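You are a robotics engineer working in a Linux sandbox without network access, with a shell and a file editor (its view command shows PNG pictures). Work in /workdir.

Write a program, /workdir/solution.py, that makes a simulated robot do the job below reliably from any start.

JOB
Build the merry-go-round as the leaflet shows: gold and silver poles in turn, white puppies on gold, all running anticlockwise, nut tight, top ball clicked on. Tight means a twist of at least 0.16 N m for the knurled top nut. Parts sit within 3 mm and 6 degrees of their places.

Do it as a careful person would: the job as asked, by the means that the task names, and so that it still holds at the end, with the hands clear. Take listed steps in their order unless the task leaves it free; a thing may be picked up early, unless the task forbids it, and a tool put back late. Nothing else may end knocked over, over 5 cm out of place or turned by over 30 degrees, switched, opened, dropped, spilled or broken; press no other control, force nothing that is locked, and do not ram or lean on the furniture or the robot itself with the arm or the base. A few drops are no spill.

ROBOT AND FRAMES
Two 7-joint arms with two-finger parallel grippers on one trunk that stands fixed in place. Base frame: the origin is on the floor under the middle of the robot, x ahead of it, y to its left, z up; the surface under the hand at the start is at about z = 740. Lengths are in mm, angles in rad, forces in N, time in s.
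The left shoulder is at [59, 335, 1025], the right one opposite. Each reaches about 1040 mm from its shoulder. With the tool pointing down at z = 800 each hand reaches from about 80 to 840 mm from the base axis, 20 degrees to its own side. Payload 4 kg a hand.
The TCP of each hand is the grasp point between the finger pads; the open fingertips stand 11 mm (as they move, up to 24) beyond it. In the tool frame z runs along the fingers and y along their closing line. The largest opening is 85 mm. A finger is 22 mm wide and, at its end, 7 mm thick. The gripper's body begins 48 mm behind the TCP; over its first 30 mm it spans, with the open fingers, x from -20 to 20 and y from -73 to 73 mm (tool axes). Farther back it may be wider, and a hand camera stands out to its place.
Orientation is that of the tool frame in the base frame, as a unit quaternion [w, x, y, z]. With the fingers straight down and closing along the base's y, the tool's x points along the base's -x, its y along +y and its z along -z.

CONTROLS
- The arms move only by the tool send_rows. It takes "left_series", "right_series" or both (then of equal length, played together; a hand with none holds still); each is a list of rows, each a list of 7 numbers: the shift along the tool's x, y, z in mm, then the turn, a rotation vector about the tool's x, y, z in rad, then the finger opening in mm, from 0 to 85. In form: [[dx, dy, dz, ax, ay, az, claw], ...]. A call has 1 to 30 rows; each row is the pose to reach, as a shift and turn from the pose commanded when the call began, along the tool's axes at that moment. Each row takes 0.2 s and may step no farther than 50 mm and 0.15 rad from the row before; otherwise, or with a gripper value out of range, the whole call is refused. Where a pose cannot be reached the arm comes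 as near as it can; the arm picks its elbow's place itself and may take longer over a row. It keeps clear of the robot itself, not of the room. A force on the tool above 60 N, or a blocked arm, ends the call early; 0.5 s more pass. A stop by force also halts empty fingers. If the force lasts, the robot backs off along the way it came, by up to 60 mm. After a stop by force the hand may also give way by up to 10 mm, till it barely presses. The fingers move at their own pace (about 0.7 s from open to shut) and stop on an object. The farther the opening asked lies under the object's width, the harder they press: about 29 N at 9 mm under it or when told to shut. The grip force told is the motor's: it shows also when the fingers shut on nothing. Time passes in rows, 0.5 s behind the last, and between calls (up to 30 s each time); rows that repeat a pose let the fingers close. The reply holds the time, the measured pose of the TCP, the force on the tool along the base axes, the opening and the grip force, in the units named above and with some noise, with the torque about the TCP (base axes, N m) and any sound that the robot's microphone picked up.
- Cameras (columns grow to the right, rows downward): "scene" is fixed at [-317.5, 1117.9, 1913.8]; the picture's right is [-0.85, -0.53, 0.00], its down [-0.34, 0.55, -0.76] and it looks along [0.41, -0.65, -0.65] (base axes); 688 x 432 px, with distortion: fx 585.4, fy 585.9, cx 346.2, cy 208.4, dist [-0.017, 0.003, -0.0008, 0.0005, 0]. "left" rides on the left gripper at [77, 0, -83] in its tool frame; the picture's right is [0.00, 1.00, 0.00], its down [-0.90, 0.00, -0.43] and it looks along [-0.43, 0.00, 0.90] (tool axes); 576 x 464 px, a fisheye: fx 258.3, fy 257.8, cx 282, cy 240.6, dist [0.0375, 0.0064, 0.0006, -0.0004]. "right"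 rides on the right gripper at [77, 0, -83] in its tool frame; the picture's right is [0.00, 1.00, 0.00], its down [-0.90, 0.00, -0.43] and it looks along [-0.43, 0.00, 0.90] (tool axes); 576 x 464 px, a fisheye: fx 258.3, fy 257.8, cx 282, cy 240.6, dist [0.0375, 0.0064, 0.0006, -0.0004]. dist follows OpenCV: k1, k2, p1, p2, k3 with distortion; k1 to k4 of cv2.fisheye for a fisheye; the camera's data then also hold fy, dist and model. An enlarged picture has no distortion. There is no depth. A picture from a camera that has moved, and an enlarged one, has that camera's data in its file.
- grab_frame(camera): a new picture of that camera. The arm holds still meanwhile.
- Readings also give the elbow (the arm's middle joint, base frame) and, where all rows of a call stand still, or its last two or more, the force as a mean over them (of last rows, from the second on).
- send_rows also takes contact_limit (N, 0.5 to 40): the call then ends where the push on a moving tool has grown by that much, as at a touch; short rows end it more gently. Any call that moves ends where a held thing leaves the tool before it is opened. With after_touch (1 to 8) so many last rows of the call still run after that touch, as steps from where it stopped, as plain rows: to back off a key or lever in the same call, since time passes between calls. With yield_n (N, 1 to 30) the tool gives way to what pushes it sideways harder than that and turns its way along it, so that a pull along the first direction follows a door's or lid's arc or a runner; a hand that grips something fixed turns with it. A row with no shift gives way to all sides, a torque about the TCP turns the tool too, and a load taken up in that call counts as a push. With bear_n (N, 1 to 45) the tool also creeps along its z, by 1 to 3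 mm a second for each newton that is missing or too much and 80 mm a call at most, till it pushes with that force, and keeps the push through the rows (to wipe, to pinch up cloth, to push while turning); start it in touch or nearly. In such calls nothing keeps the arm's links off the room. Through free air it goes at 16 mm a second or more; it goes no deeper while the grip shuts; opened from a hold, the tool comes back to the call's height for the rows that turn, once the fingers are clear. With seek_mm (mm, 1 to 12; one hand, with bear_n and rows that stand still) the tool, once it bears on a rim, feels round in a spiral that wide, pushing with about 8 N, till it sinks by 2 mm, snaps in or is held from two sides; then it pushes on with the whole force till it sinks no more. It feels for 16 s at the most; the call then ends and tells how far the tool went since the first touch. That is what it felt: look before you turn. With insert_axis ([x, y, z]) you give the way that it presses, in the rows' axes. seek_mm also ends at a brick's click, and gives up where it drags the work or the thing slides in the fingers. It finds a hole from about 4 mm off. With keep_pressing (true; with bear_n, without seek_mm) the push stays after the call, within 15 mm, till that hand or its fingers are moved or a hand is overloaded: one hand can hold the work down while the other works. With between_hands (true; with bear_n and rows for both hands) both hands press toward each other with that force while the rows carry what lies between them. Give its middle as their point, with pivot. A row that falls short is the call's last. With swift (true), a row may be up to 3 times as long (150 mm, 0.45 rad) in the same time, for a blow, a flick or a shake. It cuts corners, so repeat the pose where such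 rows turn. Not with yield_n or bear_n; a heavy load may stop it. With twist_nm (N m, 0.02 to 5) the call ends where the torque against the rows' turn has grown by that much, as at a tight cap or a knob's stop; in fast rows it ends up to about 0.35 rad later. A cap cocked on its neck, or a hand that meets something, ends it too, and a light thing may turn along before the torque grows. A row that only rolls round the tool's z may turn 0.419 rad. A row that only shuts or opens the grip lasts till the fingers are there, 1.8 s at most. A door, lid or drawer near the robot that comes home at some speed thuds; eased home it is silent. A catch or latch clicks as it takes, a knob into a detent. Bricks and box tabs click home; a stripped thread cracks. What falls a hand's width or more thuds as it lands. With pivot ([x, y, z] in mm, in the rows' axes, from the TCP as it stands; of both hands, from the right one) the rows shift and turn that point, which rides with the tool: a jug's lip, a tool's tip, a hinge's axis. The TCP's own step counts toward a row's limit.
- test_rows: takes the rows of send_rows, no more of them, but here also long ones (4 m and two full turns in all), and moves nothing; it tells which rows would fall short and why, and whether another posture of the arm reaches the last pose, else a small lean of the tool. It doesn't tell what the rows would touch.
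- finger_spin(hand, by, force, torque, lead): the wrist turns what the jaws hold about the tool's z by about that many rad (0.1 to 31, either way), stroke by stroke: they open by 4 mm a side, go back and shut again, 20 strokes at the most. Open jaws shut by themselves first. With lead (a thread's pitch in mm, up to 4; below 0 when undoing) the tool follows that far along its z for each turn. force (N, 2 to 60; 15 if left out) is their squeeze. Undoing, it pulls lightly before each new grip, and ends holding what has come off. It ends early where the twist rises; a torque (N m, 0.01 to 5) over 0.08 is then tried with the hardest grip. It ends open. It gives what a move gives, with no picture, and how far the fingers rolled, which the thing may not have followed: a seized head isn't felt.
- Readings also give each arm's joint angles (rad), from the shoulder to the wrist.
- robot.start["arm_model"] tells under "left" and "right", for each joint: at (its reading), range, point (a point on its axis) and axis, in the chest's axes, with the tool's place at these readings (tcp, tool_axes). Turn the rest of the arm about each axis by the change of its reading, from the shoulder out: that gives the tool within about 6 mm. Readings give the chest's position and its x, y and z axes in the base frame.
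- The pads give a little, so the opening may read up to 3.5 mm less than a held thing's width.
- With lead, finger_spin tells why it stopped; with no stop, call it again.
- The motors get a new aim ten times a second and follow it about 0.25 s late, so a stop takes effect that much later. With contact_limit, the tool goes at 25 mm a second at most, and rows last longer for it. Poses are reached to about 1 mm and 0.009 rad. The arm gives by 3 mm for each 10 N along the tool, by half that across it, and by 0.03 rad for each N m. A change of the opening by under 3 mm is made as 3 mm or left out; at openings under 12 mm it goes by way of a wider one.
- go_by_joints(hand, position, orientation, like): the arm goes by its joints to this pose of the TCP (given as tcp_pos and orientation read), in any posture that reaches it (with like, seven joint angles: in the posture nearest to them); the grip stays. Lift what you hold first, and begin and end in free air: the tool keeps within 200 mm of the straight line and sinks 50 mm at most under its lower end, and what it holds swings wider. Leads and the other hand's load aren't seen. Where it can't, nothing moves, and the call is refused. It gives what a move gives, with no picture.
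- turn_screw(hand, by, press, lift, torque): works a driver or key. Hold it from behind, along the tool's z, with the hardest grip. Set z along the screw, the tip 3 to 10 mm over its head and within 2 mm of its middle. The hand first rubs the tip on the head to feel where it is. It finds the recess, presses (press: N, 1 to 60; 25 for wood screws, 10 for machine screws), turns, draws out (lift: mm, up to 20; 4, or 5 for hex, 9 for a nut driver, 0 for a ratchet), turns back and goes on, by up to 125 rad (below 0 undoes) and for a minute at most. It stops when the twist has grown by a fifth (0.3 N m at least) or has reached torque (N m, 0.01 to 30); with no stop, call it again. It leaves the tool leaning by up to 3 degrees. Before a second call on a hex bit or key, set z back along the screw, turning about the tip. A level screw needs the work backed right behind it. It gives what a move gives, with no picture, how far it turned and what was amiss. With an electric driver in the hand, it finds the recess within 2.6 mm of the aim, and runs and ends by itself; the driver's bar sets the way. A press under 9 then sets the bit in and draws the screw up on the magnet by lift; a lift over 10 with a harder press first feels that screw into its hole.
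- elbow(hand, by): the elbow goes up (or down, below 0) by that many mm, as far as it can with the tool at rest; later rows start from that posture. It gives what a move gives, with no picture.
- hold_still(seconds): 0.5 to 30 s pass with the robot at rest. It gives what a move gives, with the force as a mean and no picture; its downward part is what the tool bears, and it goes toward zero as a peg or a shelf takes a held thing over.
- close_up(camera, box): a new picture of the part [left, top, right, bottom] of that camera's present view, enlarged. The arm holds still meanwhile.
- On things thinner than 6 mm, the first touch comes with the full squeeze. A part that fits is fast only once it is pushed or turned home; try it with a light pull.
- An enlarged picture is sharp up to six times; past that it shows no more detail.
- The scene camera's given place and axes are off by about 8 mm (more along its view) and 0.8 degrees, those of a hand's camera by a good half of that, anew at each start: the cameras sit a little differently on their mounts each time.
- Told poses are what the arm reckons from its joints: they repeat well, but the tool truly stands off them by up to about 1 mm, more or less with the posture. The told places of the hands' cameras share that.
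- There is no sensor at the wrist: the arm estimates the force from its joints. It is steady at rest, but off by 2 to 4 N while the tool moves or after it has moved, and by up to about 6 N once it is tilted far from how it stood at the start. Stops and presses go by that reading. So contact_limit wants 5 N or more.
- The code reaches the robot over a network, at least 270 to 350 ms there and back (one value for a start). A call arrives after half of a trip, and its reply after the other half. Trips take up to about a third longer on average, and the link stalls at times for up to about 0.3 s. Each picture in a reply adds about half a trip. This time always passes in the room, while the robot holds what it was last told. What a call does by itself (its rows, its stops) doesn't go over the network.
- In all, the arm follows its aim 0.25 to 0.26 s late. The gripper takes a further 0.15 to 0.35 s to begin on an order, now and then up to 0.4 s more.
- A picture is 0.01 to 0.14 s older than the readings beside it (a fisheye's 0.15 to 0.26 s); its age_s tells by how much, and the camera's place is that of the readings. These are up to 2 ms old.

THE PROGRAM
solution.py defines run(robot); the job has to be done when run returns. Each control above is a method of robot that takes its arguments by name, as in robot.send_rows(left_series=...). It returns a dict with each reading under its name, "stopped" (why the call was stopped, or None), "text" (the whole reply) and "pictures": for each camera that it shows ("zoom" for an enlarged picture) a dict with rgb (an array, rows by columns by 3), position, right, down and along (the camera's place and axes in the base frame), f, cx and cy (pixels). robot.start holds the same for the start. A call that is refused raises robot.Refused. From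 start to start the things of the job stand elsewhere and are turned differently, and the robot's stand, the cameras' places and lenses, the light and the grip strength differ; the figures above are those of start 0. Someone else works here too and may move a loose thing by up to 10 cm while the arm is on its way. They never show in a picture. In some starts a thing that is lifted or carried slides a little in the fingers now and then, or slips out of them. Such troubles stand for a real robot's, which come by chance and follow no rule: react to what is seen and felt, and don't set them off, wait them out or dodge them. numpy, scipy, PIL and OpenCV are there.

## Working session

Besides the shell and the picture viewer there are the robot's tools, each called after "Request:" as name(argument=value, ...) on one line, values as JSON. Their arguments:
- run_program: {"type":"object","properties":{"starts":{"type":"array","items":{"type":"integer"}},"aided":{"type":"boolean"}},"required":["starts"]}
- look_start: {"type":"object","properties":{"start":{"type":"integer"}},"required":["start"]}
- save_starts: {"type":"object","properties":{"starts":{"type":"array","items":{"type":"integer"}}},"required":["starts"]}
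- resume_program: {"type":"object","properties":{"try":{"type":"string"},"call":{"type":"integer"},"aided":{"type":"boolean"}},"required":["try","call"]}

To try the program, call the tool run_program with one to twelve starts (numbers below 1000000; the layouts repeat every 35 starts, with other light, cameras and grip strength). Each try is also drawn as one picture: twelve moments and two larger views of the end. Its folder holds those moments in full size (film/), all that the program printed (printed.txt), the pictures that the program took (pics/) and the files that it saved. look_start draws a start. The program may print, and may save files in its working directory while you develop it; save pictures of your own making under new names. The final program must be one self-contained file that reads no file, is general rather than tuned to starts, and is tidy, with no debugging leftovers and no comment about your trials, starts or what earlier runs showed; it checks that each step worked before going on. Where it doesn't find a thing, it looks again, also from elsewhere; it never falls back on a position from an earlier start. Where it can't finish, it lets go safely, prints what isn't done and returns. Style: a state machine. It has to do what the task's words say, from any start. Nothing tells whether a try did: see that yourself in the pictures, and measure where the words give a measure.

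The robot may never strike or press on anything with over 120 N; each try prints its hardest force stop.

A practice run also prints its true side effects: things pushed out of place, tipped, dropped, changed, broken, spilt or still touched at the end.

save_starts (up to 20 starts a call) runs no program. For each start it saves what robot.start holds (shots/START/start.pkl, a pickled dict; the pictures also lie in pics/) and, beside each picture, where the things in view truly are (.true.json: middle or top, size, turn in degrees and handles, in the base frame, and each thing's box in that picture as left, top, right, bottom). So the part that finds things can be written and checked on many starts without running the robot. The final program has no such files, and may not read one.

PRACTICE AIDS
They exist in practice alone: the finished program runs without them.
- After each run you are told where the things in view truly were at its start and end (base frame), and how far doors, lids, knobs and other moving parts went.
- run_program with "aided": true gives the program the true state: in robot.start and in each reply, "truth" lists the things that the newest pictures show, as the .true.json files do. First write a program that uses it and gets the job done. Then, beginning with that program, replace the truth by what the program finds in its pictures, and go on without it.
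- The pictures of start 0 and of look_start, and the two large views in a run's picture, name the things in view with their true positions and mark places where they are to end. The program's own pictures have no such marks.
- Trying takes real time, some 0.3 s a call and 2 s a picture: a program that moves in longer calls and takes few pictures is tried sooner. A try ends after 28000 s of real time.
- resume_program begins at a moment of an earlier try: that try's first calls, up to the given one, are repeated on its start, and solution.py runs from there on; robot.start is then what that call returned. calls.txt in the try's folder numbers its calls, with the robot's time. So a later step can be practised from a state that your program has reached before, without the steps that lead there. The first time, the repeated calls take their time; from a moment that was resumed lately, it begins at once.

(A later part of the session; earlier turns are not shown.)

```bash
cd /workdir; mkdir -p dev; cat > dev/summ.py <<'E'
import json,glob,sys
for s in range(35):
    T={}
    for c in ['scene','left','right']:
        for t in json.load(open(f'shots/{s}/pics/000_{c}.true.json'))['things']:
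            T[(t['name'],tuple(t['centre']))]=t
    print('==',s)
    for k,t in sorted(T.items()):
        if s<4 or 'pole' not in t['name'] and 'puppy' not in t['name']:
            print('  ',t['name'],t['centre'],t['size'],t['yaw'],t['tilt'],t['foot_top_z'],{kk:v for kk,v in t.items() if kk not in('name','centre','size','yaw','tilt','foot_top_z','box')})
E
python3 dev/summ.py
```

```text
== 0
   brown wooden puppy [265.0, 181.0, 777.0] [55.0, 12.0, 39.0] -90.0 0 [758.0, 797.0] {}
   brown wooden puppy [265.0, 337.0, 777.0] [55.0, 12.0, 39.0] -90.0 0 [758.0, 797.0] {}
   brown wooden puppy [317.0, 259.0, 777.0] [55.0, 12.0, 39.0] -90.0 0 [758.0, 797.0] {}
   gold pole [323.0, -297.0, 806.0] [11.0, 11.0, 96.0] -90.0 0 [758.0, 854.0] {}
   gold pole [323.0, -259.0, 806.0] [11.0, 11.0, 96.0] -90.0 0 [758.0, 854.0] {}
   gold pole [323.0, -145.0, 806.0] [11.0, 11.0, 96.0] -90.0 0 [758.0, 854.0] {}
   round red base [437.0, 11.0, 847.0] [184.0, 184.0, 214.0] -108.0 0 [740.0, 954.0] {}
   silver pole [323.0, -335.0, 806.0] [11.0, 11.0, 96.0] -90.0 0 [758.0, 854.0] {}
   silver pole [323.0, -221.0, 806.0] [11.0, 11.0, 96.0] -90.0 0 [758.0, 854.0] {}
   silver pole [323.0, -183.0, 806.0] [11.0, 11.0, 96.0] -90.0 0 [758.0, 854.0] {}
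   striped drum [218.0, -64.0, 763.0] [46.0, 46.0, 44.0] -164.0 90 [736.0, 790.0] {}
   teal turntable [443.0, 260.0, 772.0] [172.0, 172.0, 27.0] -90.0 0 [758.0, 785.0] {}
   white bearing ring [269.0, -254.0, 762.0] [36.0, 36.0, 9.0] -90.0 0 [758.0, 767.0] {}
   white wooden puppy [265.0, 259.0, 777.0] [55.0, 12.0, 39.0] -90.0 0 [758.0, 797.0] {}
   white wooden puppy [317.0, 181.0, 777.0] [55.0, 12.0, 39.0] -90.0 0 [758.0, 797.0] {}
   white wooden puppy [317.0, 337.0, 777.0] [55.0, 12.0, 39.0] -90.0 0 [758.0, 797.0] {}
== 1
   brown wooden puppy [422.0, 170.0, 777.0] [55.0, 12.0, 39.0] -90.0 0 [758.0, 797.0] {}
   brown wooden puppy [422.0, 326.0, 777.0] [55.0, 12.0, 39.0] -90.0 0 [758.0, 797.0] {}
   brown wooden puppy [474.0, 248.0, 777.0] [55.0, 12.0, 39.0] -90.0 0 [758.0, 797.0] {}
   gold pole [473.0, -297.0, 806.0] [11.0, 11.0, 96.0] -90.0 0 [758.0, 854.0] {}
   gold pole [473.0, -259.0, 806.0] [11.0, 11.0, 96.0] -90.0 0 [758.0, 854.0] {}
   gold pole [473.0, -145.0, 806.0] [11.0, 11.0, 96.0] -90.0 0 [758.0, 854.0] {}
   round red base [557.0, 13.0, 847.0] [184.0, 184.0, 214.0] -6.0 0 [740.0, 954.0] {}
   silver pole [473.0, -335.0, 806.0] [11.0, 11.0, 96.0] -90.0 0 [758.0, 854.0] {}
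   silver pole [473.0, -221.0, 806.0] [11.0, 11.0, 96.0] -90.0 0 [758.0, 854.0] {}
   silver pole [473.0, -183.0, 806.0] [11.0, 11.0, 96.0] -90.0 0 [758.0, 854.0] {}
   striped drum [401.0, -64.0, 763.0] [46.0, 46.0, 44.0] 5.0 90 [736.0, 790.0] {}
   teal turntable [600.0, 249.0, 772.0] [172.0, 172.0, 27.0] -90.0 0 [758.0, 785.0] {}
   white bearing ring [419.0, -254.0, 762.0] [36.0, 36.0, 9.0] -90.0 0 [758.0, 767.0] {}
   white wooden puppy [422.0, 248.0, 777.0] [55.0, 12.0, 39.0] -90.0 0 [758.0, 797.0] {}
   white wooden puppy [474.0, 170.0, 777.0] [55.0, 12.0, 39.0] -90.0 0 [758.0, 797.0] {}
   white wooden puppy [474.0, 326.0, 777.0] [55.0, 12.0, 39.0] -90.0 0 [758.0, 797.0] {}
== 2
   brown wooden puppy [365.0, 131.0, 777.0] [55.0, 12.0, 39.0] -90.0 0 [758.0, 797.0] {}
   brown wooden puppy [365.0, 287.0, 777.0] [55.0, 12.0, 39.0] -90.0 0 [758.0, 797.0] {}
   brown wooden puppy [417.0, 209.0, 777.0] [55.0, 12.0, 39.0] -90.0 0 [758.0, 797.0] {}
   gold pole [423.0, -347.0, 806.0] [11.0, 11.0, 96.0] -90.0 0 [758.0, 854.0] {}
   gold pole [423.0, -309.0, 806.0] [11.0, 11.0, 96.0] -90.0 0 [758.0, 854.0] {}
   gold pole [423.0, -195.0, 806.0] [11.0, 11.0, 96.0] -90.0 0 [758.0, 854.0] {}
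   round red base [545.0, -34.0, 847.0] [184.0, 184.0, 214.0] -79.0 0 [740.0, 954.0] {}
   silver pole [423.0, -385.0, 806.0] [11.0, 11.0, 96.0] -90.0 0 [758.0, 854.0] {}
   silver pole [423.0, -271.0, 806.0] [11.0, 11.0, 96.0] -90.0 0 [758.0, 854.0] {}
   silver pole [423.0, -233.0, 806.0] [11.0, 11.0, 96.0] -90.0 0 [758.0, 854.0] {}
   striped drum [336.0, -118.0, 763.0] [46.0, 46.0, 44.0] -175.0 90 [731.0, 794.0] {}
   teal turntable [543.0, 210.0, 772.0] [172.0, 172.0, 27.0] -90.0 0 [758.0, 785.0] {}
   white bearing ring [369.0, -304.0, 762.0] [36.0, 36.0, 9.0] -90.0 0 [758.0, 767.0] {}
   white wooden puppy [365.0, 209.0, 777.0] [55.0, 12.0, 39.0] -90.0 0 [758.0, 797.0] {}
   white wooden puppy [417.0, 131.0, 777.0] [55.0, 12.0, 39.0] -90.0 0 [758.0, 797.0] {}
   white wooden puppy [417.0, 287.0, 777.0] [55.0, 12.0, 39.0] -90.0 0 [758.0, 797.0] {}
== 3
   brown wooden puppy [315.0, 81.0, 777.0] [55.0, 12.0, 39.0] -90.0 0 [758.0, 797.0] {}
   brown wooden puppy [315.0, 237.0, 777.0] [55.0, 12.0, 39.0] -90.0 0 [758.0, 797.0] {}
   brown wooden puppy [367.0, 159.0, 777.0] [55.0, 12.0, 39.0] -90.0 0 [758.0, 797.0] {}
   gold pole [373.0, -397.0, 806.0] [11.0, 11.0, 96.0] -90.0 0 [758.0, 854.0] {}
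   gold pole [373.0, -359.0, 806.0] [11.0, 11.0, 96.0] -90.0 0 [758.0, 854.0] {}
   gold pole [373.0, -245.0, 806.0] [11.0, 11.0, 96.0] -90.0 0 [758.0, 854.0] {}
   round red base [485.0, -76.0, 847.0] [184.0, 184.0, 214.0] -92.0 0 [740.0, 954.0] {}
   silver pole [373.0, -435.0, 806.0] [11.0, 11.0, 96.0] -90.0 0 [758.0, 854.0] {}
   silver pole [373.0, -321.0, 806.0] [11.0, 11.0, 96.0] -90.0 0 [758.0, 854.0] {}
   silver pole [373.0, -283.0, 806.0] [11.0, 11.0, 96.0] -90.0 0 [758.0, 854.0] {}
   striped drum [322.0, -169.0, 763.0] [46.0, 46.0, 44.0] 0.0 90 [736.0, 790.0] {}
   teal turntable [493.0, 160.0, 772.0] [172.0, 172.0, 27.0] -90.0 0 [758.0, 785.0] {}
   white bearing ring [319.0, -354.0, 762.0] [36.0, 36.0, 9.0] -90.0 0 [758.0, 767.0] {}
   white wooden puppy [315.0, 159.0, 777.0] [55.0, 12.0, 39.0] -90.0 0 [758.0, 797.0] {}
   white wooden puppy [367.0, 81.0, 777.0] [55.0, 12.0, 39.0] -90.0 0 [758.0, 797.0] {}
   white wooden puppy [367.0, 237.0, 777.0] [55.0, 12.0, 39.0] -90.0 0 [758.0, 797.0] {}
== 4
   round red base [562.0, 10.0, 847.0] [184.0, 184.0, 214.0] -91.0 0 [740.0, 954.0] {}
   striped drum [422.0, -65.0, 763.0] [46.0, 46.0, 44.0] -2.0 90 [731.0, 794.0] {}
   teal turntable [593.0, 260.0, 772.0] [172.0, 172.0, 27.0] -90.0 0 [758.0, 785.0] {}
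   white bearing ring [419.0, -254.0, 762.0] [36.0, 36.0, 9.0] -90.0 0 [758.0, 767.0] {}
== 5
   round red base [541.0, -37.0, 847.0] [184.0, 184.0, 214.0] 100.0 0 [740.0, 954.0] {}
   striped drum [368.0, -126.0, 763.0] [46.0, 46.0, 44.0] -176.0 90 [736.0, 790.0] {}
   teal turntable [543.0, 210.0, 772.0] [172.0, 172.0, 27.0] -90.0 0 [758.0, 785.0] {}
   white bearing ring [369.0, -304.0, 762.0] [36.0, 36.0, 9.0] -90.0 0 [758.0, 767.0] {}
== 6
   round red base [454.0, 72.0, 847.0] [184.0, 184.0, 214.0] -11.0 0 [740.0, 954.0] {}
   striped drum [319.0, -102.0, 780.0] [46.0, 46.0, 44.0] -90.0 0 [758.0, 802.0] {}
   teal turntable [493.0, 310.0, 772.0] [172.0, 172.0, 27.0] -90.0 0 [758.0, 785.0] {}
   white bearing ring [319.0, -204.0, 762.0] [36.0, 36.0, 9.0] -90.0 0 [758.0, 767.0] {}
== 7
   round red base [596.0, 51.0, 847.0] [184.0, 184.0, 214.0] -168.0 0 [740.0, 954.0] {}
   striped drum [419.0, -102.0, 780.0] [46.0, 46.0, 44.0] -90.0 0 [758.0, 802.0] {}
   teal turntable [593.0, 310.0, 772.0] [172.0, 172.0, 27.0] -90.0 0 [758.0, 785.0] {}
   white bearing ring [419.0, -204.0, 762.0] [36.0, 36.0, 9.0] -90.0 0 [758.0, 767.0] {}
== 8
   round red base [481.0, 25.0, 847.0] [184.0, 184.0, 214.0] -92.0 0 [740.0, 954.0] {}
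   striped drum [408.0, -71.0, 763.0] [46.0, 46.0, 44.0] -10.0 90 [737.0, 789.0] {}
   teal turntable [543.0, 260.0, 772.0] [172.0, 172.0, 27.0] -90.0 0 [758.0, 785.0] {}
   white bearing ring [369.0, -254.0, 762.0] [36.0, 36.0, 9.0] -90.0 0 [758.0, 767.0] {}
== 9
   round red base [426.0, -62.0, 847.0] [184.0, 184.0, 214.0] -89.0 0 [740.0, 954.0] {}
   striped drum [263.0, -122.0, 763.0] [46.0, 46.0, 44.0] -176.0 90 [731.0, 794.0] {}
   teal turntable [455.0, 225.0, 772.0] [172.0, 172.0, 27.0] -82.0 0 [758.0, 785.0] {}
   white bearing ring [269.0, -304.0, 762.0] [36.0, 36.0, 9.0] -90.0 0 [758.0, 767.0] {}
== 10
   round red base [581.0, -23.0, 847.0] [184.0, 184.0, 214.0] -92.0 0 [740.0, 954.0] {}
   striped drum [384.0, -118.0, 763.0] [46.0, 46.0, 44.0] 6.0 90 [736.0, 790.0] {}
   teal turntable [593.0, 210.0, 772.0] [172.0, 172.0, 27.0] -90.0 0 [758.0, 785.0] {}
   white bearing ring [419.0, -304.0, 762.0] [36.0, 36.0, 9.0] -90.0 0 [758.0, 767.0] {}
== 11
   round red base [496.0, -43.0, 847.0] [184.0, 184.0, 214.0] -92.0 0 [740.0, 954.0] {}
   striped drum [316.0, -122.0, 763.0] [46.0, 46.0, 44.0] 3.0 90 [731.0, 794.0] {}
   teal turntable [493.0, 210.0, 772.0] [172.0, 172.0, 27.0] -90.0 0 [758.0, 785.0] {}
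   white bearing ring [319.0, -304.0, 762.0] [36.0, 36.0, 9.0] -90.0 0 [758.0, 767.0] {}
== 12
   round red base [458.0, 55.0, 847.0] [184.0, 184.0, 214.0] -17.0 0 [740.0, 954.0] {}
   striped drum [269.0, -102.0, 780.0] [46.0, 46.0, 44.0] -90.0 0 [758.0, 802.0] {}
   teal turntable [456.0, 316.0, 772.0] [172.0, 172.0, 27.0] -86.0 0 [758.0, 785.0] {}
   white bearing ring [269.0, -204.0, 762.0] [36.0, 36.0, 9.0] -90.0 0 [758.0, 767.0] {}
== 13
   round red base [335.0, 65.0, 847.0] [184.0, 184.0, 214.0] -177.0 0 [740.0, 954.0] {}
   striped drum [265.0, -102.0, 780.0] [46.0, 46.0, 44.0] -89.0 0 [758.0, 802.0] {}
   teal turntable [443.0, 310.0, 772.0] [172.0, 172.0, 27.0] -90.0 0 [758.0, 785.0] {}
   white bearing ring [267.0, -204.0, 762.0] [36.0, 36.0, 9.0] -89.0 0 [758.0, 767.0] {}
== 14
   round red base [516.0, 18.0, 847.0] [184.0, 184.0, 214.0] -89.0 0 [740.0, 954.0] {}
   striped drum [365.0, -132.0, 780.0] [46.0, 46.0, 44.0] 17.0 0 [758.0, 802.0] {}
   teal turntable [543.0, 260.0, 772.0] [172.0, 172.0, 27.0] -90.0 0 [758.0, 785.0] {}
   white bearing ring [389.0, -258.0, 762.0] [36.0, 36.0, 9.0] -84.0 0 [758.0, 767.0] {}
== 15
   round red base [577.0, 25.0, 847.0] [184.0, 184.0, 214.0] -88.0 0 [740.0, 954.0] {}
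   striped drum [419.0, -152.0, 780.0] [46.0, 46.0, 44.0] -90.0 0 [758.0, 802.0] {}
   teal turntable [593.0, 260.0, 772.0] [172.0, 172.0, 27.0] -90.0 0 [758.0, 785.0] {}
   white bearing ring [419.0, -254.0, 762.0] [36.0, 36.0, 9.0] -90.0 0 [758.0, 767.0] {}
== 16
   round red base [396.0, 9.0, 847.0] [184.0, 184.0, 214.0] 177.0 0 [740.0, 954.0] {}
   striped drum [216.0, -106.0, 770.0] [46.0, 46.0, 44.0] -157.0 28 [735.0, 804.0] {}
   teal turntable [446.0, 241.0, 772.0] [172.0, 172.0, 27.0] -90.0 0 [758.0, 785.0] {}
   white bearing ring [269.0, -254.0, 762.0] [36.0, 36.0, 9.0] -90.0 0 [758.0, 767.0] {}
== 17
   round red base [591.0, -54.0, 847.0] [184.0, 184.0, 214.0] -3.0 0 [740.0, 954.0] {}
   striped drum [419.0, -202.0, 780.0] [46.0, 46.0, 44.0] -90.0 0 [758.0, 802.0] {}
   teal turntable [593.0, 210.0, 772.0] [172.0, 172.0, 27.0] -90.0 0 [758.0, 785.0] {}
   white bearing ring [419.0, -304.0, 762.0] [36.0, 36.0, 9.0] -90.0 0 [758.0, 767.0] {}
== 18
   round red base [595.0, 58.0, 847.0] [184.0, 184.0, 214.0] -84.0 0 [740.0, 954.0] {}
   striped drum [444.0, -18.0, 763.0] [46.0, 46.0, 44.0] 169.0 90 [734.0, 792.0] {}
   teal turntable [593.0, 310.0, 772.0] [172.0, 172.0, 27.0] -90.0 0 [758.0, 785.0] {}
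   white bearing ring [419.0, -204.0, 762.0] [36.0, 36.0, 9.0] -90.0 0 [758.0, 767.0] {}
== 19
   round red base [543.0, -89.0, 847.0] [184.0, 184.0, 214.0] -101.0 0 [740.0, 954.0] {}
   striped drum [374.0, -175.0, 763.0] [46.0, 46.0, 44.0] 173.0 90 [736.0, 790.0] {}
   teal turntable [543.0, 160.0, 772.0] [172.0, 172.0, 27.0] -90.0 0 [758.0, 785.0] {}
   white bearing ring [369.0, -354.0, 762.0] [36.0, 36.0, 9.0] -90.0 0 [758.0, 767.0] {}
== 20
   round red base [505.0, -55.0, 847.0] [184.0, 184.0, 214.0] -89.0 0 [740.0, 954.0] {}
   striped drum [348.0, -122.0, 763.0] [46.0, 46.0, 44.0] 180.0 90 [731.0, 794.0] {}
   teal turntable [552.0, 193.0, 772.0] [172.0, 172.0, 27.0] -93.0 0 [758.0, 785.0] {}
   white bearing ring [369.0, -304.0, 762.0] [36.0, 36.0, 9.0] -90.0 0 [758.0, 767.0] {}
== 21
   round red base [451.0, 7.0, 847.0] [184.0, 184.0, 214.0] -90.0 0 [740.0, 954.0] {}
   striped drum [269.0, -152.0, 780.0] [46.0, 46.0, 44.0] -90.0 0 [758.0, 802.0] {}
   teal turntable [455.0, 254.0, 772.0] [172.0, 172.0, 27.0] -87.0 0 [758.0, 785.0] {}
   white bearing ring [269.0, -254.0, 762.0] [36.0, 36.0, 9.0] -90.0 0 [758.0, 767.0] {}
== 22
   round red base [499.0, -81.0, 847.0] [184.0, 184.0, 214.0] -82.0 0 [740.0, 954.0] {}
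   striped drum [369.0, -252.0, 780.0] [46.0, 46.0, 44.0] -90.0 0 [758.0, 802.0] {}
   teal turntable [543.0, 160.0, 772.0] [172.0, 172.0, 27.0] -90.0 0 [758.0, 785.0] {}
   white bearing ring [369.0, -354.0, 762.0] [36.0, 36.0, 9.0] -90.0 0 [758.0, 767.0] {}
== 23
   round red base [411.0, 57.0, 847.0] [184.0, 184.0, 214.0] -2.0 0 [740.0, 954.0] {}
   striped drum [319.0, -102.0, 780.0] [46.0, 46.0, 44.0] -90.0 0 [758.0, 802.0] {}
   teal turntable [508.0, 315.0, 772.0] [172.0, 172.0, 27.0] -87.0 0 [758.0, 785.0] {}
   white bearing ring [319.0, -204.0, 762.0] [36.0, 36.0, 9.0] -90.0 0 [758.0, 767.0] {}
== 24
   round red base [525.0, -28.0, 847.0] [184.0, 184.0, 214.0] -85.0 0 [740.0, 954.0] {}
   striped drum [369.0, -202.0, 780.0] [46.0, 46.0, 44.0] -90.0 0 [758.0, 802.0] {}
   teal turntable [543.0, 210.0, 772.0] [172.0, 172.0, 27.0] -90.0 0 [758.0, 785.0] {}
   white bearing ring [369.0, -304.0, 762.0] [36.0, 36.0, 9.0] -90.0 0 [758.0, 767.0] {}
== 25
   round red base [433.0, 56.0, 847.0] [184.0, 184.0, 214.0] -81.0 0 [740.0, 954.0] {}
   striped drum [286.0, -102.0, 780.0] [46.0, 46.0, 44.0] -27.0 0 [758.0, 802.0] {}
   teal turntable [493.0, 310.0, 772.0] [172.0, 172.0, 27.0] -90.0 0 [758.0, 785.0] {}
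   white bearing ring [319.0, -204.0, 762.0] [36.0, 36.0, 9.0] -90.0 0 [758.0, 767.0] {}
== 26
   round red base [452.0, 114.0, 847.0] [184.0, 184.0, 214.0] 84.0 0 [740.0, 954.0] {}
   striped drum [319.0, -52.0, 780.0] [46.0, 46.0, 44.0] -90.0 0 [758.0, 802.0] {}
   teal turntable [493.0, 360.0, 772.0] [172.0, 172.0, 27.0] -90.0 0 [758.0, 785.0] {}
   white bearing ring [319.0, -154.0, 762.0] [36.0, 36.0, 9.0] -90.0 0 [758.0, 767.0] {}
== 27
   round red base [566.0, 20.0, 847.0] [184.0, 184.0, 214.0] 84.0 0 [740.0, 954.0] {}
   striped drum [438.0, -151.0, 780.0] [46.0, 46.0, 44.0] -145.0 0 [758.0, 802.0] {}
   teal turntable [643.0, 260.0, 772.0] [172.0, 172.0, 27.0] -90.0 0 [758.0, 785.0] {}
   white bearing ring [469.0, -254.0, 762.0] [36.0, 36.0, 9.0] -90.0 0 [758.0, 767.0] {}
== 28
   round red base [591.0, 27.0, 847.0] [184.0, 184.0, 214.0] 91.0 0 [740.0, 954.0] {}
   striped drum [416.0, -154.0, 780.0] [46.0, 46.0, 44.0] -86.0 0 [758.0, 802.0] {}
   teal turntable [593.0, 260.0, 772.0] [172.0, 172.0, 27.0] -90.0 0 [758.0, 785.0] {}
   white bearing ring [423.0, -256.0, 762.0] [36.0, 36.0, 9.0] -86.0 0 [758.0, 767.0] {}
== 29
   round red base [449.0, 59.0, 847.0] [184.0, 184.0, 214.0] -104.0 0 [740.0, 954.0] {}
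   striped drum [319.0, -102.0, 780.0] [46.0, 46.0, 44.0] -90.0 0 [758.0, 802.0] {}
   teal turntable [512.0, 308.0, 772.0] [172.0, 172.0, 27.0] -90.0 0 [758.0, 785.0] {}
   white bearing ring [319.0, -204.0, 762.0] [36.0, 36.0, 9.0] -90.0 0 [758.0, 767.0] {}
== 30
   round red base [579.0, 54.0, 847.0] [184.0, 184.0, 214.0] -82.0 0 [740.0, 954.0] {}
   striped drum [388.0, -16.0, 763.0] [46.0, 46.0, 44.0] -6.0 90 [731.0, 794.0] {}
   teal turntable [599.0, 316.0, 772.0] [172.0, 172.0, 27.0] -85.0 0 [758.0, 785.0] {}
   white bearing ring [419.0, -204.0, 762.0] [36.0, 36.0, 9.0] -90.0 0 [758.0, 767.0] {}
== 31
   round red base [511.0, 28.0, 847.0] [184.0, 184.0, 214.0] -86.0 0 [740.0, 954.0] {}
   striped drum [416.0, -73.0, 763.0] [46.0, 46.0, 44.0] 4.0 90 [736.0, 790.0] {}
   teal turntable [593.0, 260.0, 772.0] [172.0, 172.0, 27.0] -90.0 0 [758.0, 785.0] {}
   white bearing ring [419.0, -254.0, 762.0] [36.0, 36.0, 9.0] -90.0 0 [758.0, 767.0] {}
== 32
   round red base [470.0, 108.0, 847.0] [184.0, 184.0, 214.0] 110.0 0 [740.0, 954.0] {}
   striped drum [319.0, -52.0, 780.0] [46.0, 46.0, 44.0] -90.0 0 [758.0, 802.0] {}
   teal turntable [493.0, 360.0, 772.0] [172.0, 172.0, 27.0] -90.0 0 [758.0, 785.0] {}
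   white bearing ring [319.0, -154.0, 762.0] [36.0, 36.0, 9.0] -90.0 0 [758.0, 767.0] {}
== 33
   round red base [394.0, 5.0, 847.0] [184.0, 184.0, 214.0] 7.0 0 [740.0, 954.0] {}
   striped drum [319.0, -152.0, 780.0] [46.0, 46.0, 44.0] -90.0 0 [758.0, 802.0] {}
   teal turntable [493.0, 260.0, 772.0] [172.0, 172.0, 27.0] -90.0 0 [758.0, 785.0] {}
   white bearing ring [319.0, -254.0, 762.0] [36.0, 36.0, 9.0] -90.0 0 [758.0, 767.0] {}
== 34
   round red base [479.0, 107.0, 847.0] [184.0, 184.0, 214.0] -79.0 0 [740.0, 954.0] {}
   striped drum [321.0, -50.0, 780.0] [46.0, 46.0, 44.0] -89.0 0 [758.0, 802.0] {}
   teal turntable [493.0, 360.0, 772.0] [172.0, 172.0, 27.0] -90.0 0 [758.0, 785.0] {}
   white bearing ring [322.0, -152.0, 762.0] [36.0, 36.0, 9.0] -89.0 0 [758.0, 767.0] {}
```

```bash
cd /workdir; cat > dev/mont.py <<'E'
import cv2,sys,numpy as np
def mont(files,cols,out,scale=1,crop=None):
    ims=[]
    for f in files:
        im=cv2.imread(f)
        if crop: im=im[crop[1]:crop[3],crop[0]:crop[2]]
        im=cv2.resize(im,None,fx=scale,fy=scale,interpolation=cv2.INTER_CUBIC if scale>1 else cv2.INTER_AREA)
        cv2.putText(im,f.split('/')[1] if 'shots' in f else f.split('/')[-1],(5,18),0,0.6,(0,255,255),2)
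        ims.append(im)
    h=max(i.shape[0] for i in ims); w=max(i.shape[1] for i in ims)
    rows=(len(ims)+cols-1)//cols
    M=np.zeros((rows*h,cols*w,3),np.uint8)
    for k,i in enumerate(ims):
        M[k//cols*h:k//cols*h+i.shape[0],k%cols*w:k%cols*w+i.shape[1]]=i
    cv2.imwrite(out,M)
if __name__=='__main__':
    mont(sys.argv[4:],int(sys.argv[2]),sys.argv[1],float(sys.argv[3]))
E
python3 dev/mont.py dev/m1.png 3 1 shots/{0,1,2,3,4,5,6,7,8}/pics/000_scene.png; python3 dev/mont.py dev/m2.png 3 1 shots/{0,1,2}/pics/000_right.png  shots/{0,1,2}/pics/000_left.png
```

```text
(no output)
```

View /workdir/dev/m1.png

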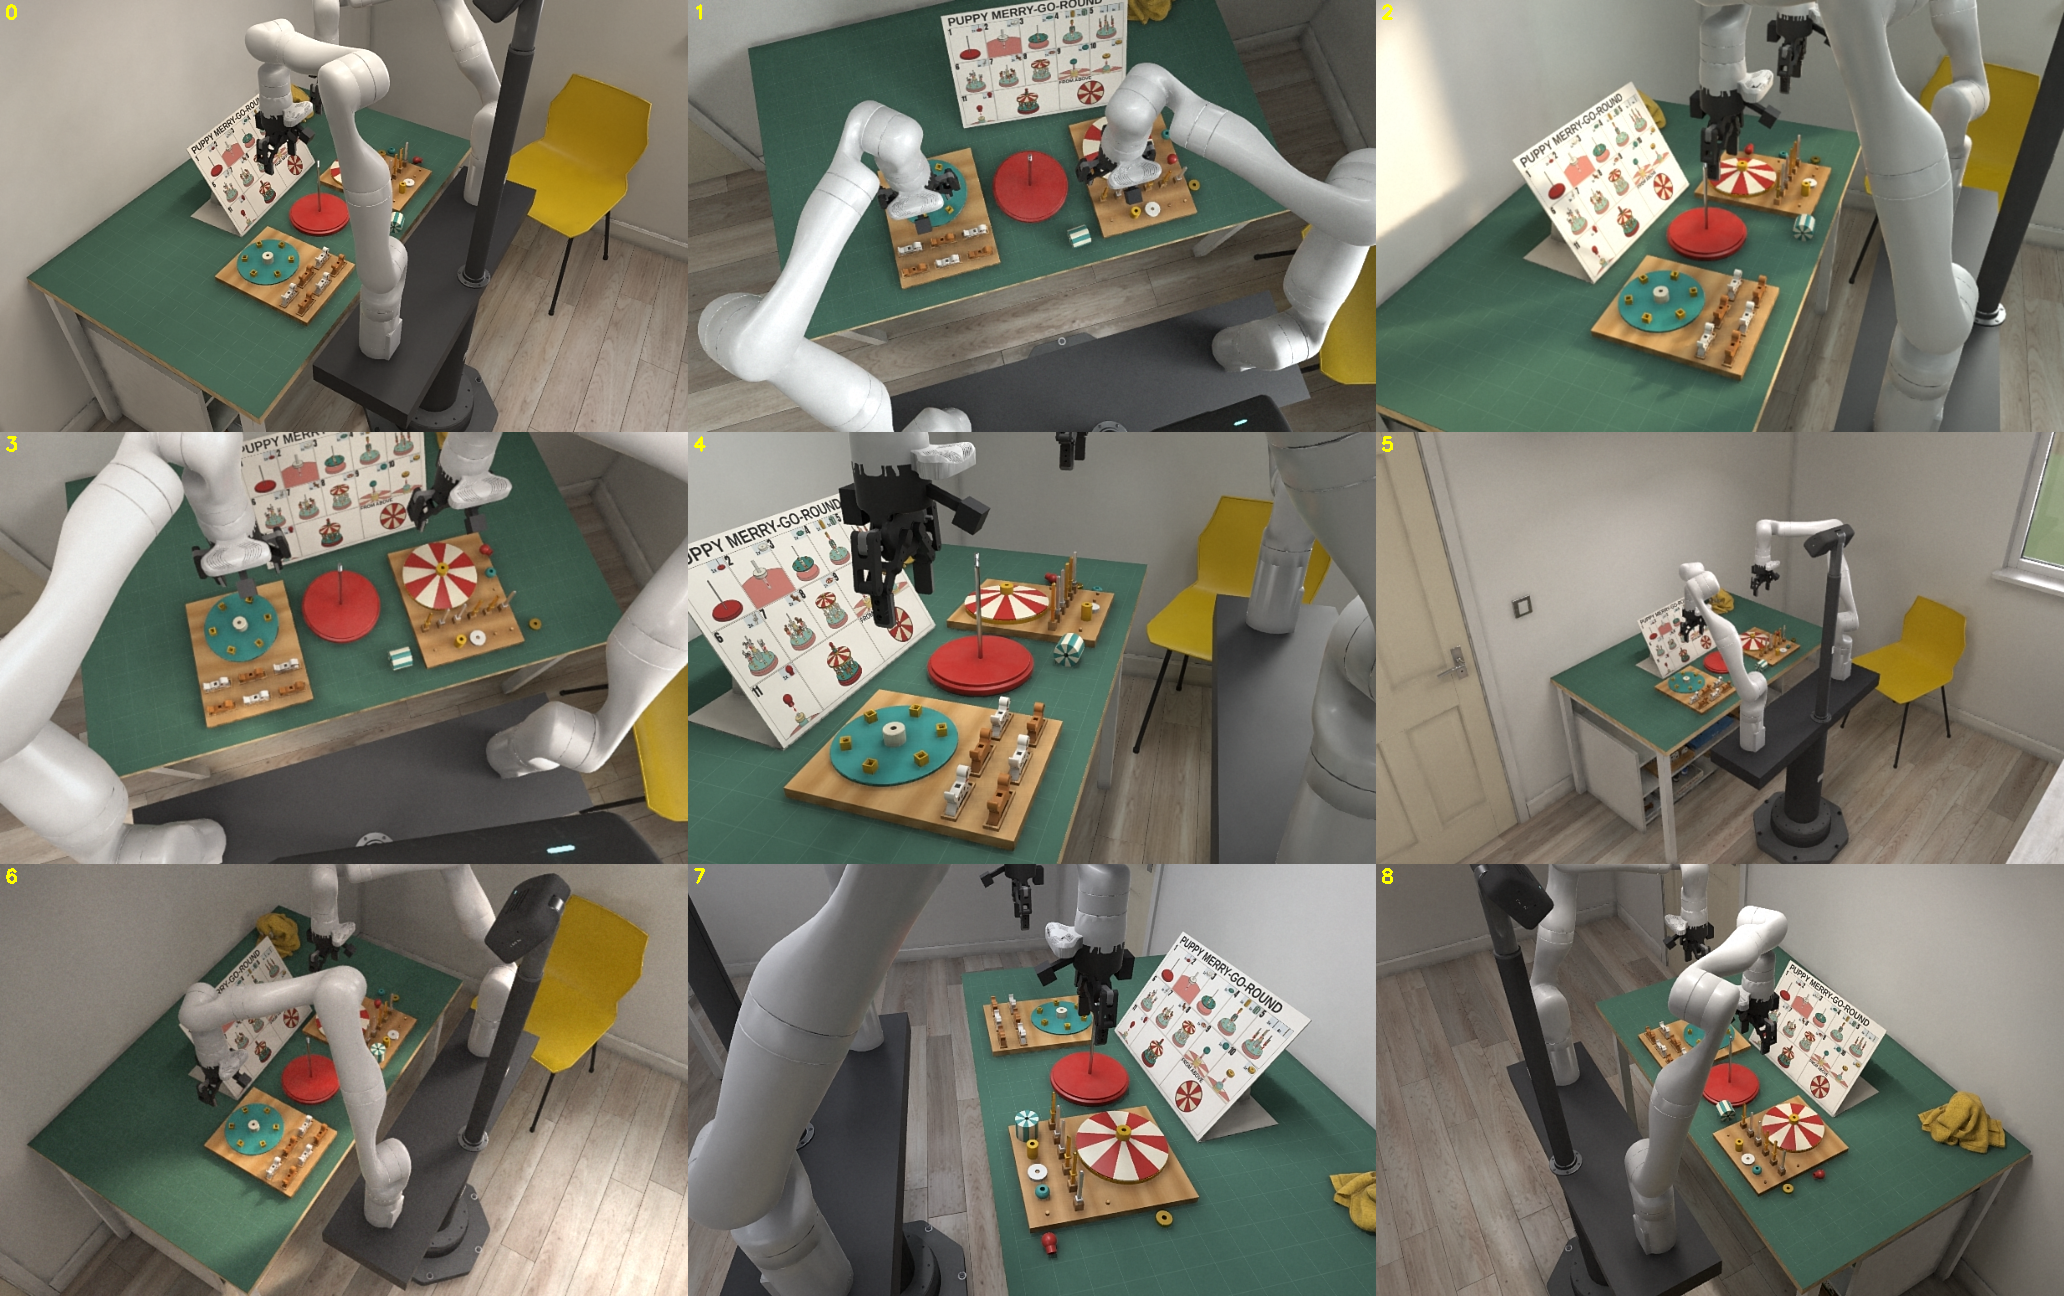

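View /workdir/dev/m2.png

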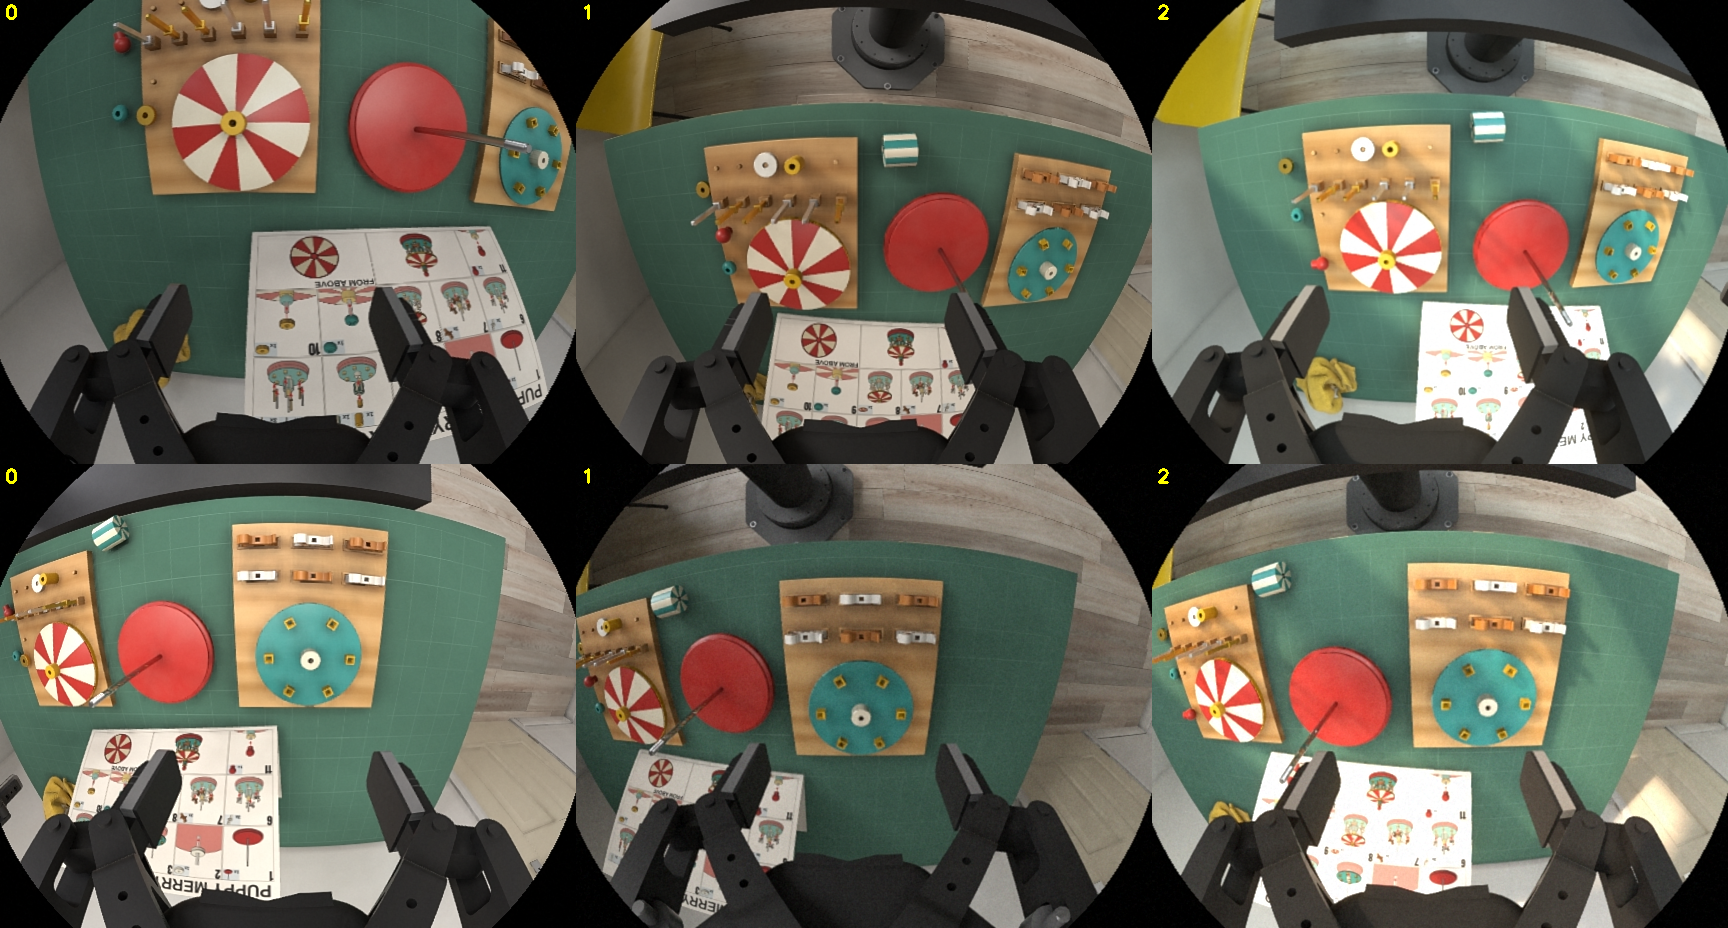

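```bash
cd /workdir; cat > solution.py <<'E'
import numpy as np, os, sys
def run(robot):
    print(os.getcwd(), os.listdir('.'), sys.path, __file__ if '__file__' in globals() else None)
    print([a for a in dir(robot) if not a.startswith('_')])
    r=robot.close_up(camera='scene', box=[245,0,445,135])
    print(r['text']); print({k:v for k,v in r['pictures']['zoom'].items() if k!='rgb'}, r['pictures']['zoom']['rgb'].shape)
    for b in ([250,15,350,80],[345,5,445,70],[255,60,355,130],[345,50,445,120]):
        r=robot.close_up(camera='scene', box=b)
    r=robot.close_up(camera='right', box=[100,120,300,320])
    print({k:v for k,v in r['pictures']['zoom'].items() if k!='rgb'}, r['pictures']['zoom']['rgb'].shape)
    r=robot.close_up(camera='right', box=[110,160,190,290])
    r=robot.close_up(camera='right', box=[150,130,260,230])
    r=robot.close_up(camera='left', box=[200,110,370,300])
    print(r.keys()); print(r.get('truth'))
E
```

```text
(no output)
```

Request:
run_program(starts=[1], aided=true)

```text
start 1: the program ran to its end; ended at 5 s after 9 calls; force stops 0; side effects: none; picture: runs/003_start1/film.png
truly, at the start (base frame, mm): round red base middle [557.0, 13.0, 847.0], turned -6.0 degrees; white bearing ring middle [419.0, -254.0, 762.0], turned -90.0 degrees; teal turntable middle [600.0, 249.0, 772.0], turned -90.0 degrees; gold pole middle [473.0, -145.0, 806.0], turned -90.0 degrees; white wooden puppy middle [474.0, 326.0, 777.0], turned -90.0 degrees; silver pole middle [473.0, -183.0, 806.0], turned -90.0 degrees; brown wooden puppy middle [474.0, 248.0, 777.0], turned -90.0 degrees; gold pole middle [473.0, -259.0, 806.0], turned -90.0 degrees; white wooden puppy middle [474.0, 170.0, 777.0], turned -90.0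 degrees; silver pole middle [473.0, -221.0, 806.0], turned -90.0 degrees; brown wooden puppy middle [422.0, 326.0, 777.0], turned -90.0 degrees; gold pole middle [473.0, -297.0, 806.0], turned -90.0 degrees; white wooden puppy middle [422.0, 248.0, 777.0], turned -90.0 degrees; silver pole middle [473.0, -335.0, 806.0], turned -90.0 degrees; brown wooden puppy middle [422.0, 170.0, 777.0], turned -90.0 degrees; striped drum middle [401.0, -64.0, 763.0], turned 5.0 degrees
truly, at the end (base frame, mm): round red base middle [557.0, 13.0, 847.0], turned -6.0 degrees; white bearing ring middle [419.0, -254.0, 762.0], turned -90.0 degrees; teal turntable middle [600.0, 249.0, 772.0], turned -90.0 degrees; gold pole middle [473.0, -145.0, 806.0], turned -90.0 degrees; white wooden puppy middle [474.0, 326.0, 777.0], turned -90.0 degrees; silver pole middle [473.0, -183.0, 806.0], turned -90.0 degrees; brown wooden puppy middle [474.0, 248.0, 777.0], turned -90.0 degrees; gold pole middle [473.0, -259.0, 806.0], turned -90.0 degrees; white wooden puppy middle [474.0, 170.0, 777.0], turned -90.0 degrees; silver pole middle [473.0, -221.0, 806.0], turned -90.0 degrees; brown wooden puppy middle [422.0, 326.0, 777.0], turned -90.0 degrees; gold pole middle [473.0, -297.0, 806.0], turned -90.0 degrees; white wooden puppy middle [422.0, 248.0, 777.0], turned -90.0 degrees; silver pole middle [473.0, -335.0, 806.0], turned -90.0 degrees; brown wooden puppy middle [422.0, 170.0, 777.0], turned -90.0 degrees; striped drum middle [401.0, -64.0, 763.0], turned 5.0 degrees
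, -9.027e-01]), 'f': 592.8, 'cx': 531.5, 'cy': 353.4, 'age_s': 0.245} (576, 576, 3)
dict_keys(['stopped', 'text', '2.74 times; it has an f, cx and cy of its own', 'truth', 'pictures'])
[{'name': 'round red base', 'centre': [557.0, 13.0, 847.0], 'size': [184.0, 184.0, 214.0], 'yaw': -6.0, 'tilt': 0, 'foot_top_z': [740.0, 954.0]}, {'name': 'white bearing ring', 'centre': [419.0, -254.0, 762.0], 'size': [36.0, 36.0, 9.0], 'yaw': -90.0, 'tilt': 0, 'foot_top_z': [758.0, 767.0]}, {'name': 'teal turntable', 'centre': [600.0, 249.0, 772.0], 'size': [172.0, 172.0, 27.0], 'yaw': -90.0, 'tilt': 0, 'foot_top_z': [758.0, 785.0]}, {'name': 'gold pole', 'centre': [473.0, -145.0, 806.0], 'size': [11.0, 11.0, 96.0], 'yaw': -90.0, 'tilt': 0, 'foot_top_z': [758.0, 854.0]}, {'name': 'white wooden puppy', 'centre': [474.0, 326.0, 777.0], 'size': [55.0, 12.0, 39.0], 'yaw': -90.0, 'tilt': 0, 'foot_top_z': [758.0, 797.0]}, {'name': 'silver pole', 'centre': [473.0, -183.0, 806.0], 'size': [11.0, 11.0, 96.0], 'yaw': -90.0, 'tilt': 0, 'foot_top_z': [758.0, 854.0]}, {'name': 'brown wooden puppy', 'centre': [474.0, 248.0, 777.0], 'size': [55.0, 12.0, 39.0], 'yaw': -90.0, 'tilt': 0, 'foot_top_z': [758.0, 797.0]}, {'name': 'gold pole', 'centre': [473.0, -259.0, 806.0], 'size': [11.0, 11.0, 96.0], 'yaw': -90.0, 'tilt': 0, 'foot_top_z': [758.0, 854.0]}, {'name': 'white wooden puppy', 'centre': [474.0, 170.0, 777.0], 'size': [55.0, 12.0, 39.0], 'yaw': -90.0, 'tilt': 0, 'foot_top_z': [758.0, 797.0]}, {'name': 'silver pole', 'centre': [473.0, -221.0, 806.0], 'size': [11.0, 11.0, 96.0], 'yaw': -90.0, 'tilt': 0, 'foot_top_z': [758.0, 854.0]}, {'name': 'brown wooden puppy', 'centre': [422.0, 326.0, 777.0], 'size': [55.0, 12.0, 39.0], 'yaw': -90.0, 'tilt': 0, 'foot_top_z': [758.0, 797.0]}, {'name': 'gold pole',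 'centre': [473.0, -297.0, 806.0], 'size': [11.0, 11.0, 96.0], 'yaw': -90.0, 'tilt': 0, 'foot_top_z': [758.0, 854.0]}, {'name': 'white wooden puppy', 'centre': [422.0, 248.0, 777.0], 'size': [55.0, 12.0, 39.0], 'yaw': -90.0, 'tilt': 0, 'foot_top_z': [758.0, 797.0]}, {'name': 'silver pole', 'centre': [473.0, -335.0, 806.0], 'size': [11.0, 11.0, 96.0], 'yaw': -90.0, 'tilt': 0, 'foot_top_z': [758.0, 854.0]}, {'name': 'brown wooden puppy', 'centre': [422.0, 170.0, 777.0], 'size': [55.0, 12.0, 39.0], 'yaw': -90.0, 'tilt': 0, 'foot_top_z': [758.0, 797.0]}, {'name': 'striped drum', 'centre': [401.0, -64.0, 763.0], 'size': [46.0, 46.0, 44.0], 'yaw': 5.0, 'tilt': 90, 'foot_top_z': [736.0, 790.0]}]
```

```bash
cd /workdir; ls -R runs/003_start1 | head -60; head -c 3000 runs/003_start1/printed.txt; cat runs/003_start1/calls.txt
```

```text
runs/003_start1:
calls.txt
film
film.png
pics
printed.txt
solution.py

runs/003_start1/film:
00_0s.png
01_0s.png
02_0s.png
03_0s.png
04_0s.png
05_0s.png
06_5s.png
07_5s.png
08_5s.png
09_5s.png
10_5s.png
11_5s.png

runs/003_start1/pics:
000_left.json
000_left.png
000_right.json
000_right.png
000_scene.json
000_scene.png
001_zoom.json
001_zoom.png
002_zoom.json
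002_zoom.png
003_zoom.json
003_zoom.png
004_zoom.json
004_zoom.png
005_zoom.json
005_zoom.png
006_zoom.json
006_zoom.png
007_zoom.json
007_zoom.png
008_zoom.json
008_zoom.png
009_zoom.json
009_zoom.png
['Refused', 'start']
3.20 times; it has an f, cx and cy of its own
{'position': array([ 107.7,  128.1, 2094.5]), 'right': array([-0.2682, -0.9634,  0.    ]), 'down': array([-0.9251,  0.2575, -0.279 ]), 'along': array([ 0.2688, -0.0748, -0.9603]), 'f': 1874.5, 'cx': 348.0, 'cy': 667.9, 'age_s': 0.083} (433, 688, 3)
{'position': array([ 366. , -121.8, 1126.4]), 'right': array([1.e-04, 1.e+00, 1.e-03]), 'down': array([ 9.027e-01, -5.000e-04,  4.304e-01]), 'along': array([ 4.304e-01,  9.000e-04, -9.027e-01]), 'f': 592.8, 'cx': 531.5, 'cy': 353.4, 'age_s': 0.245} (576, 576, 3)
dict_keys(['stopped', 'text', '2.74 times; it has an f, cx and cy of its own', 'truth', 'pictures'])
[{'name': 'round red base', 'centre': [557.0, 13.0, 847.0], 'size': [184.0, 184.0, 214.0], 'yaw': -6.0, 'tilt': 0, 'foot_top_z': [740.0, 954.0]}, {'name': 'white bearing ring', 'centre': [419.0, -254.0, 762.0], 'size': [36.0, 36.0, 9.0], 'yaw': -90.0, 'tilt': 0, 'foot_top_z': [758.0, 767.0]}, {'name': 'teal turntable', 'centre': [600.0, 249.0, 772.0], 'size': [172.0, 172.0, 27.0], 'yaw': -90.0, 'tilt': 0, 'foot_top_z': [758.0, 785.0]}, {'name': 'gold pole', 'centre': [473.0, -145.0, 806.0], 'size': [11.0, 11.0, 96.0], 'yaw': -90.0, 'tilt': 0, 'foot_top_z': [758.0, 854.0]}, {'name': 'white wooden puppy', 'centre': [474.0, 326.0, 777.0], 'size': [55.0, 12.0, 39.0], 'yaw': -90.0, 'tilt': 0, 'foot_top_z': [758.0, 797.0]}, {'name': 'silver pole', 'centre': [473.0, -183.0, 806.0], 'size': [11.0, 11.0, 96.0], 'yaw': -90.0, 'tilt': 0, 'foot_top_z': [758.0, 854.0]}, {'name': 'brown wooden puppy', 'centre': [474.0,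 248.0, 777.0], 'size': [55.0, 12.0, 39.0], 'yaw': -90.0, 'tilt': 0, 'foot_top_z': [758.0, 797.0]}, {'name': 'gold pole', 'centre': [473.0, -259.0, 806.0], 'size': [11.0, 11.0, 96.0], 'yaw': -90.0, 'tilt': 0, 'foot_top_z': [758.0, 854.0]}, {'name': 'white wooden puppy', 'centre': [474.0, 170.0, 777.0], 'size': [55.0, 12.0, 39.0], 'yaw': -90.0, 'tilt': 0, 'foot_top_z': [758.0, 797.0]}, {'name': 'silver pole', 'centre': [473.0, -221.0, 806.0], 'size': [11.0, 11.0, 96.0], 'yaw': -90.0, 'tilt': 0, 'foot_top_z': [758.0, 854.0]}, {'name': 'brown wooden puppy', 'centre': [422.0, 326.0, 777.0], 'size': [55.0, 12.0, 39.0], 'yaw': -90.0, 'tilt': 0, 'foot_top_z': [758.0, 797.0]}, {'name': 'gold pole', 'centre': [473.0, -297.0, 806.0], 'size': [11.0, 11.0, 96.0], 'yaw': -90.0, 'tilt': 0, 'foot_top_z': [758.0, 854.0]}, {'name': 'white wooden puppy', 'centre': [422.0, 248.0, 777.0], 'size': [55.0, 12.0, 39.0], 'yaw': -90.0, 'ti1 0.2 s close_up
2 0.8 s close_up
3 1.4 s close_up
4 1.9 s close_up
5 2.5 s close_up
6 3.0 s close_up
7 3.6 s close_up
8 4.1 s close_up
9 4.6 s close_up
```

```bash
cd /workdir; python3 dev/mont.py dev/m1.png 2 1 runs/003_start1/pics/00{2,3,4,5}_zoom.png; python3 dev/mont.py dev/m2.png 2 1 runs/003_start1/pics/00{6,7,8,9}_zoom.png
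```

```text
(no output)
```

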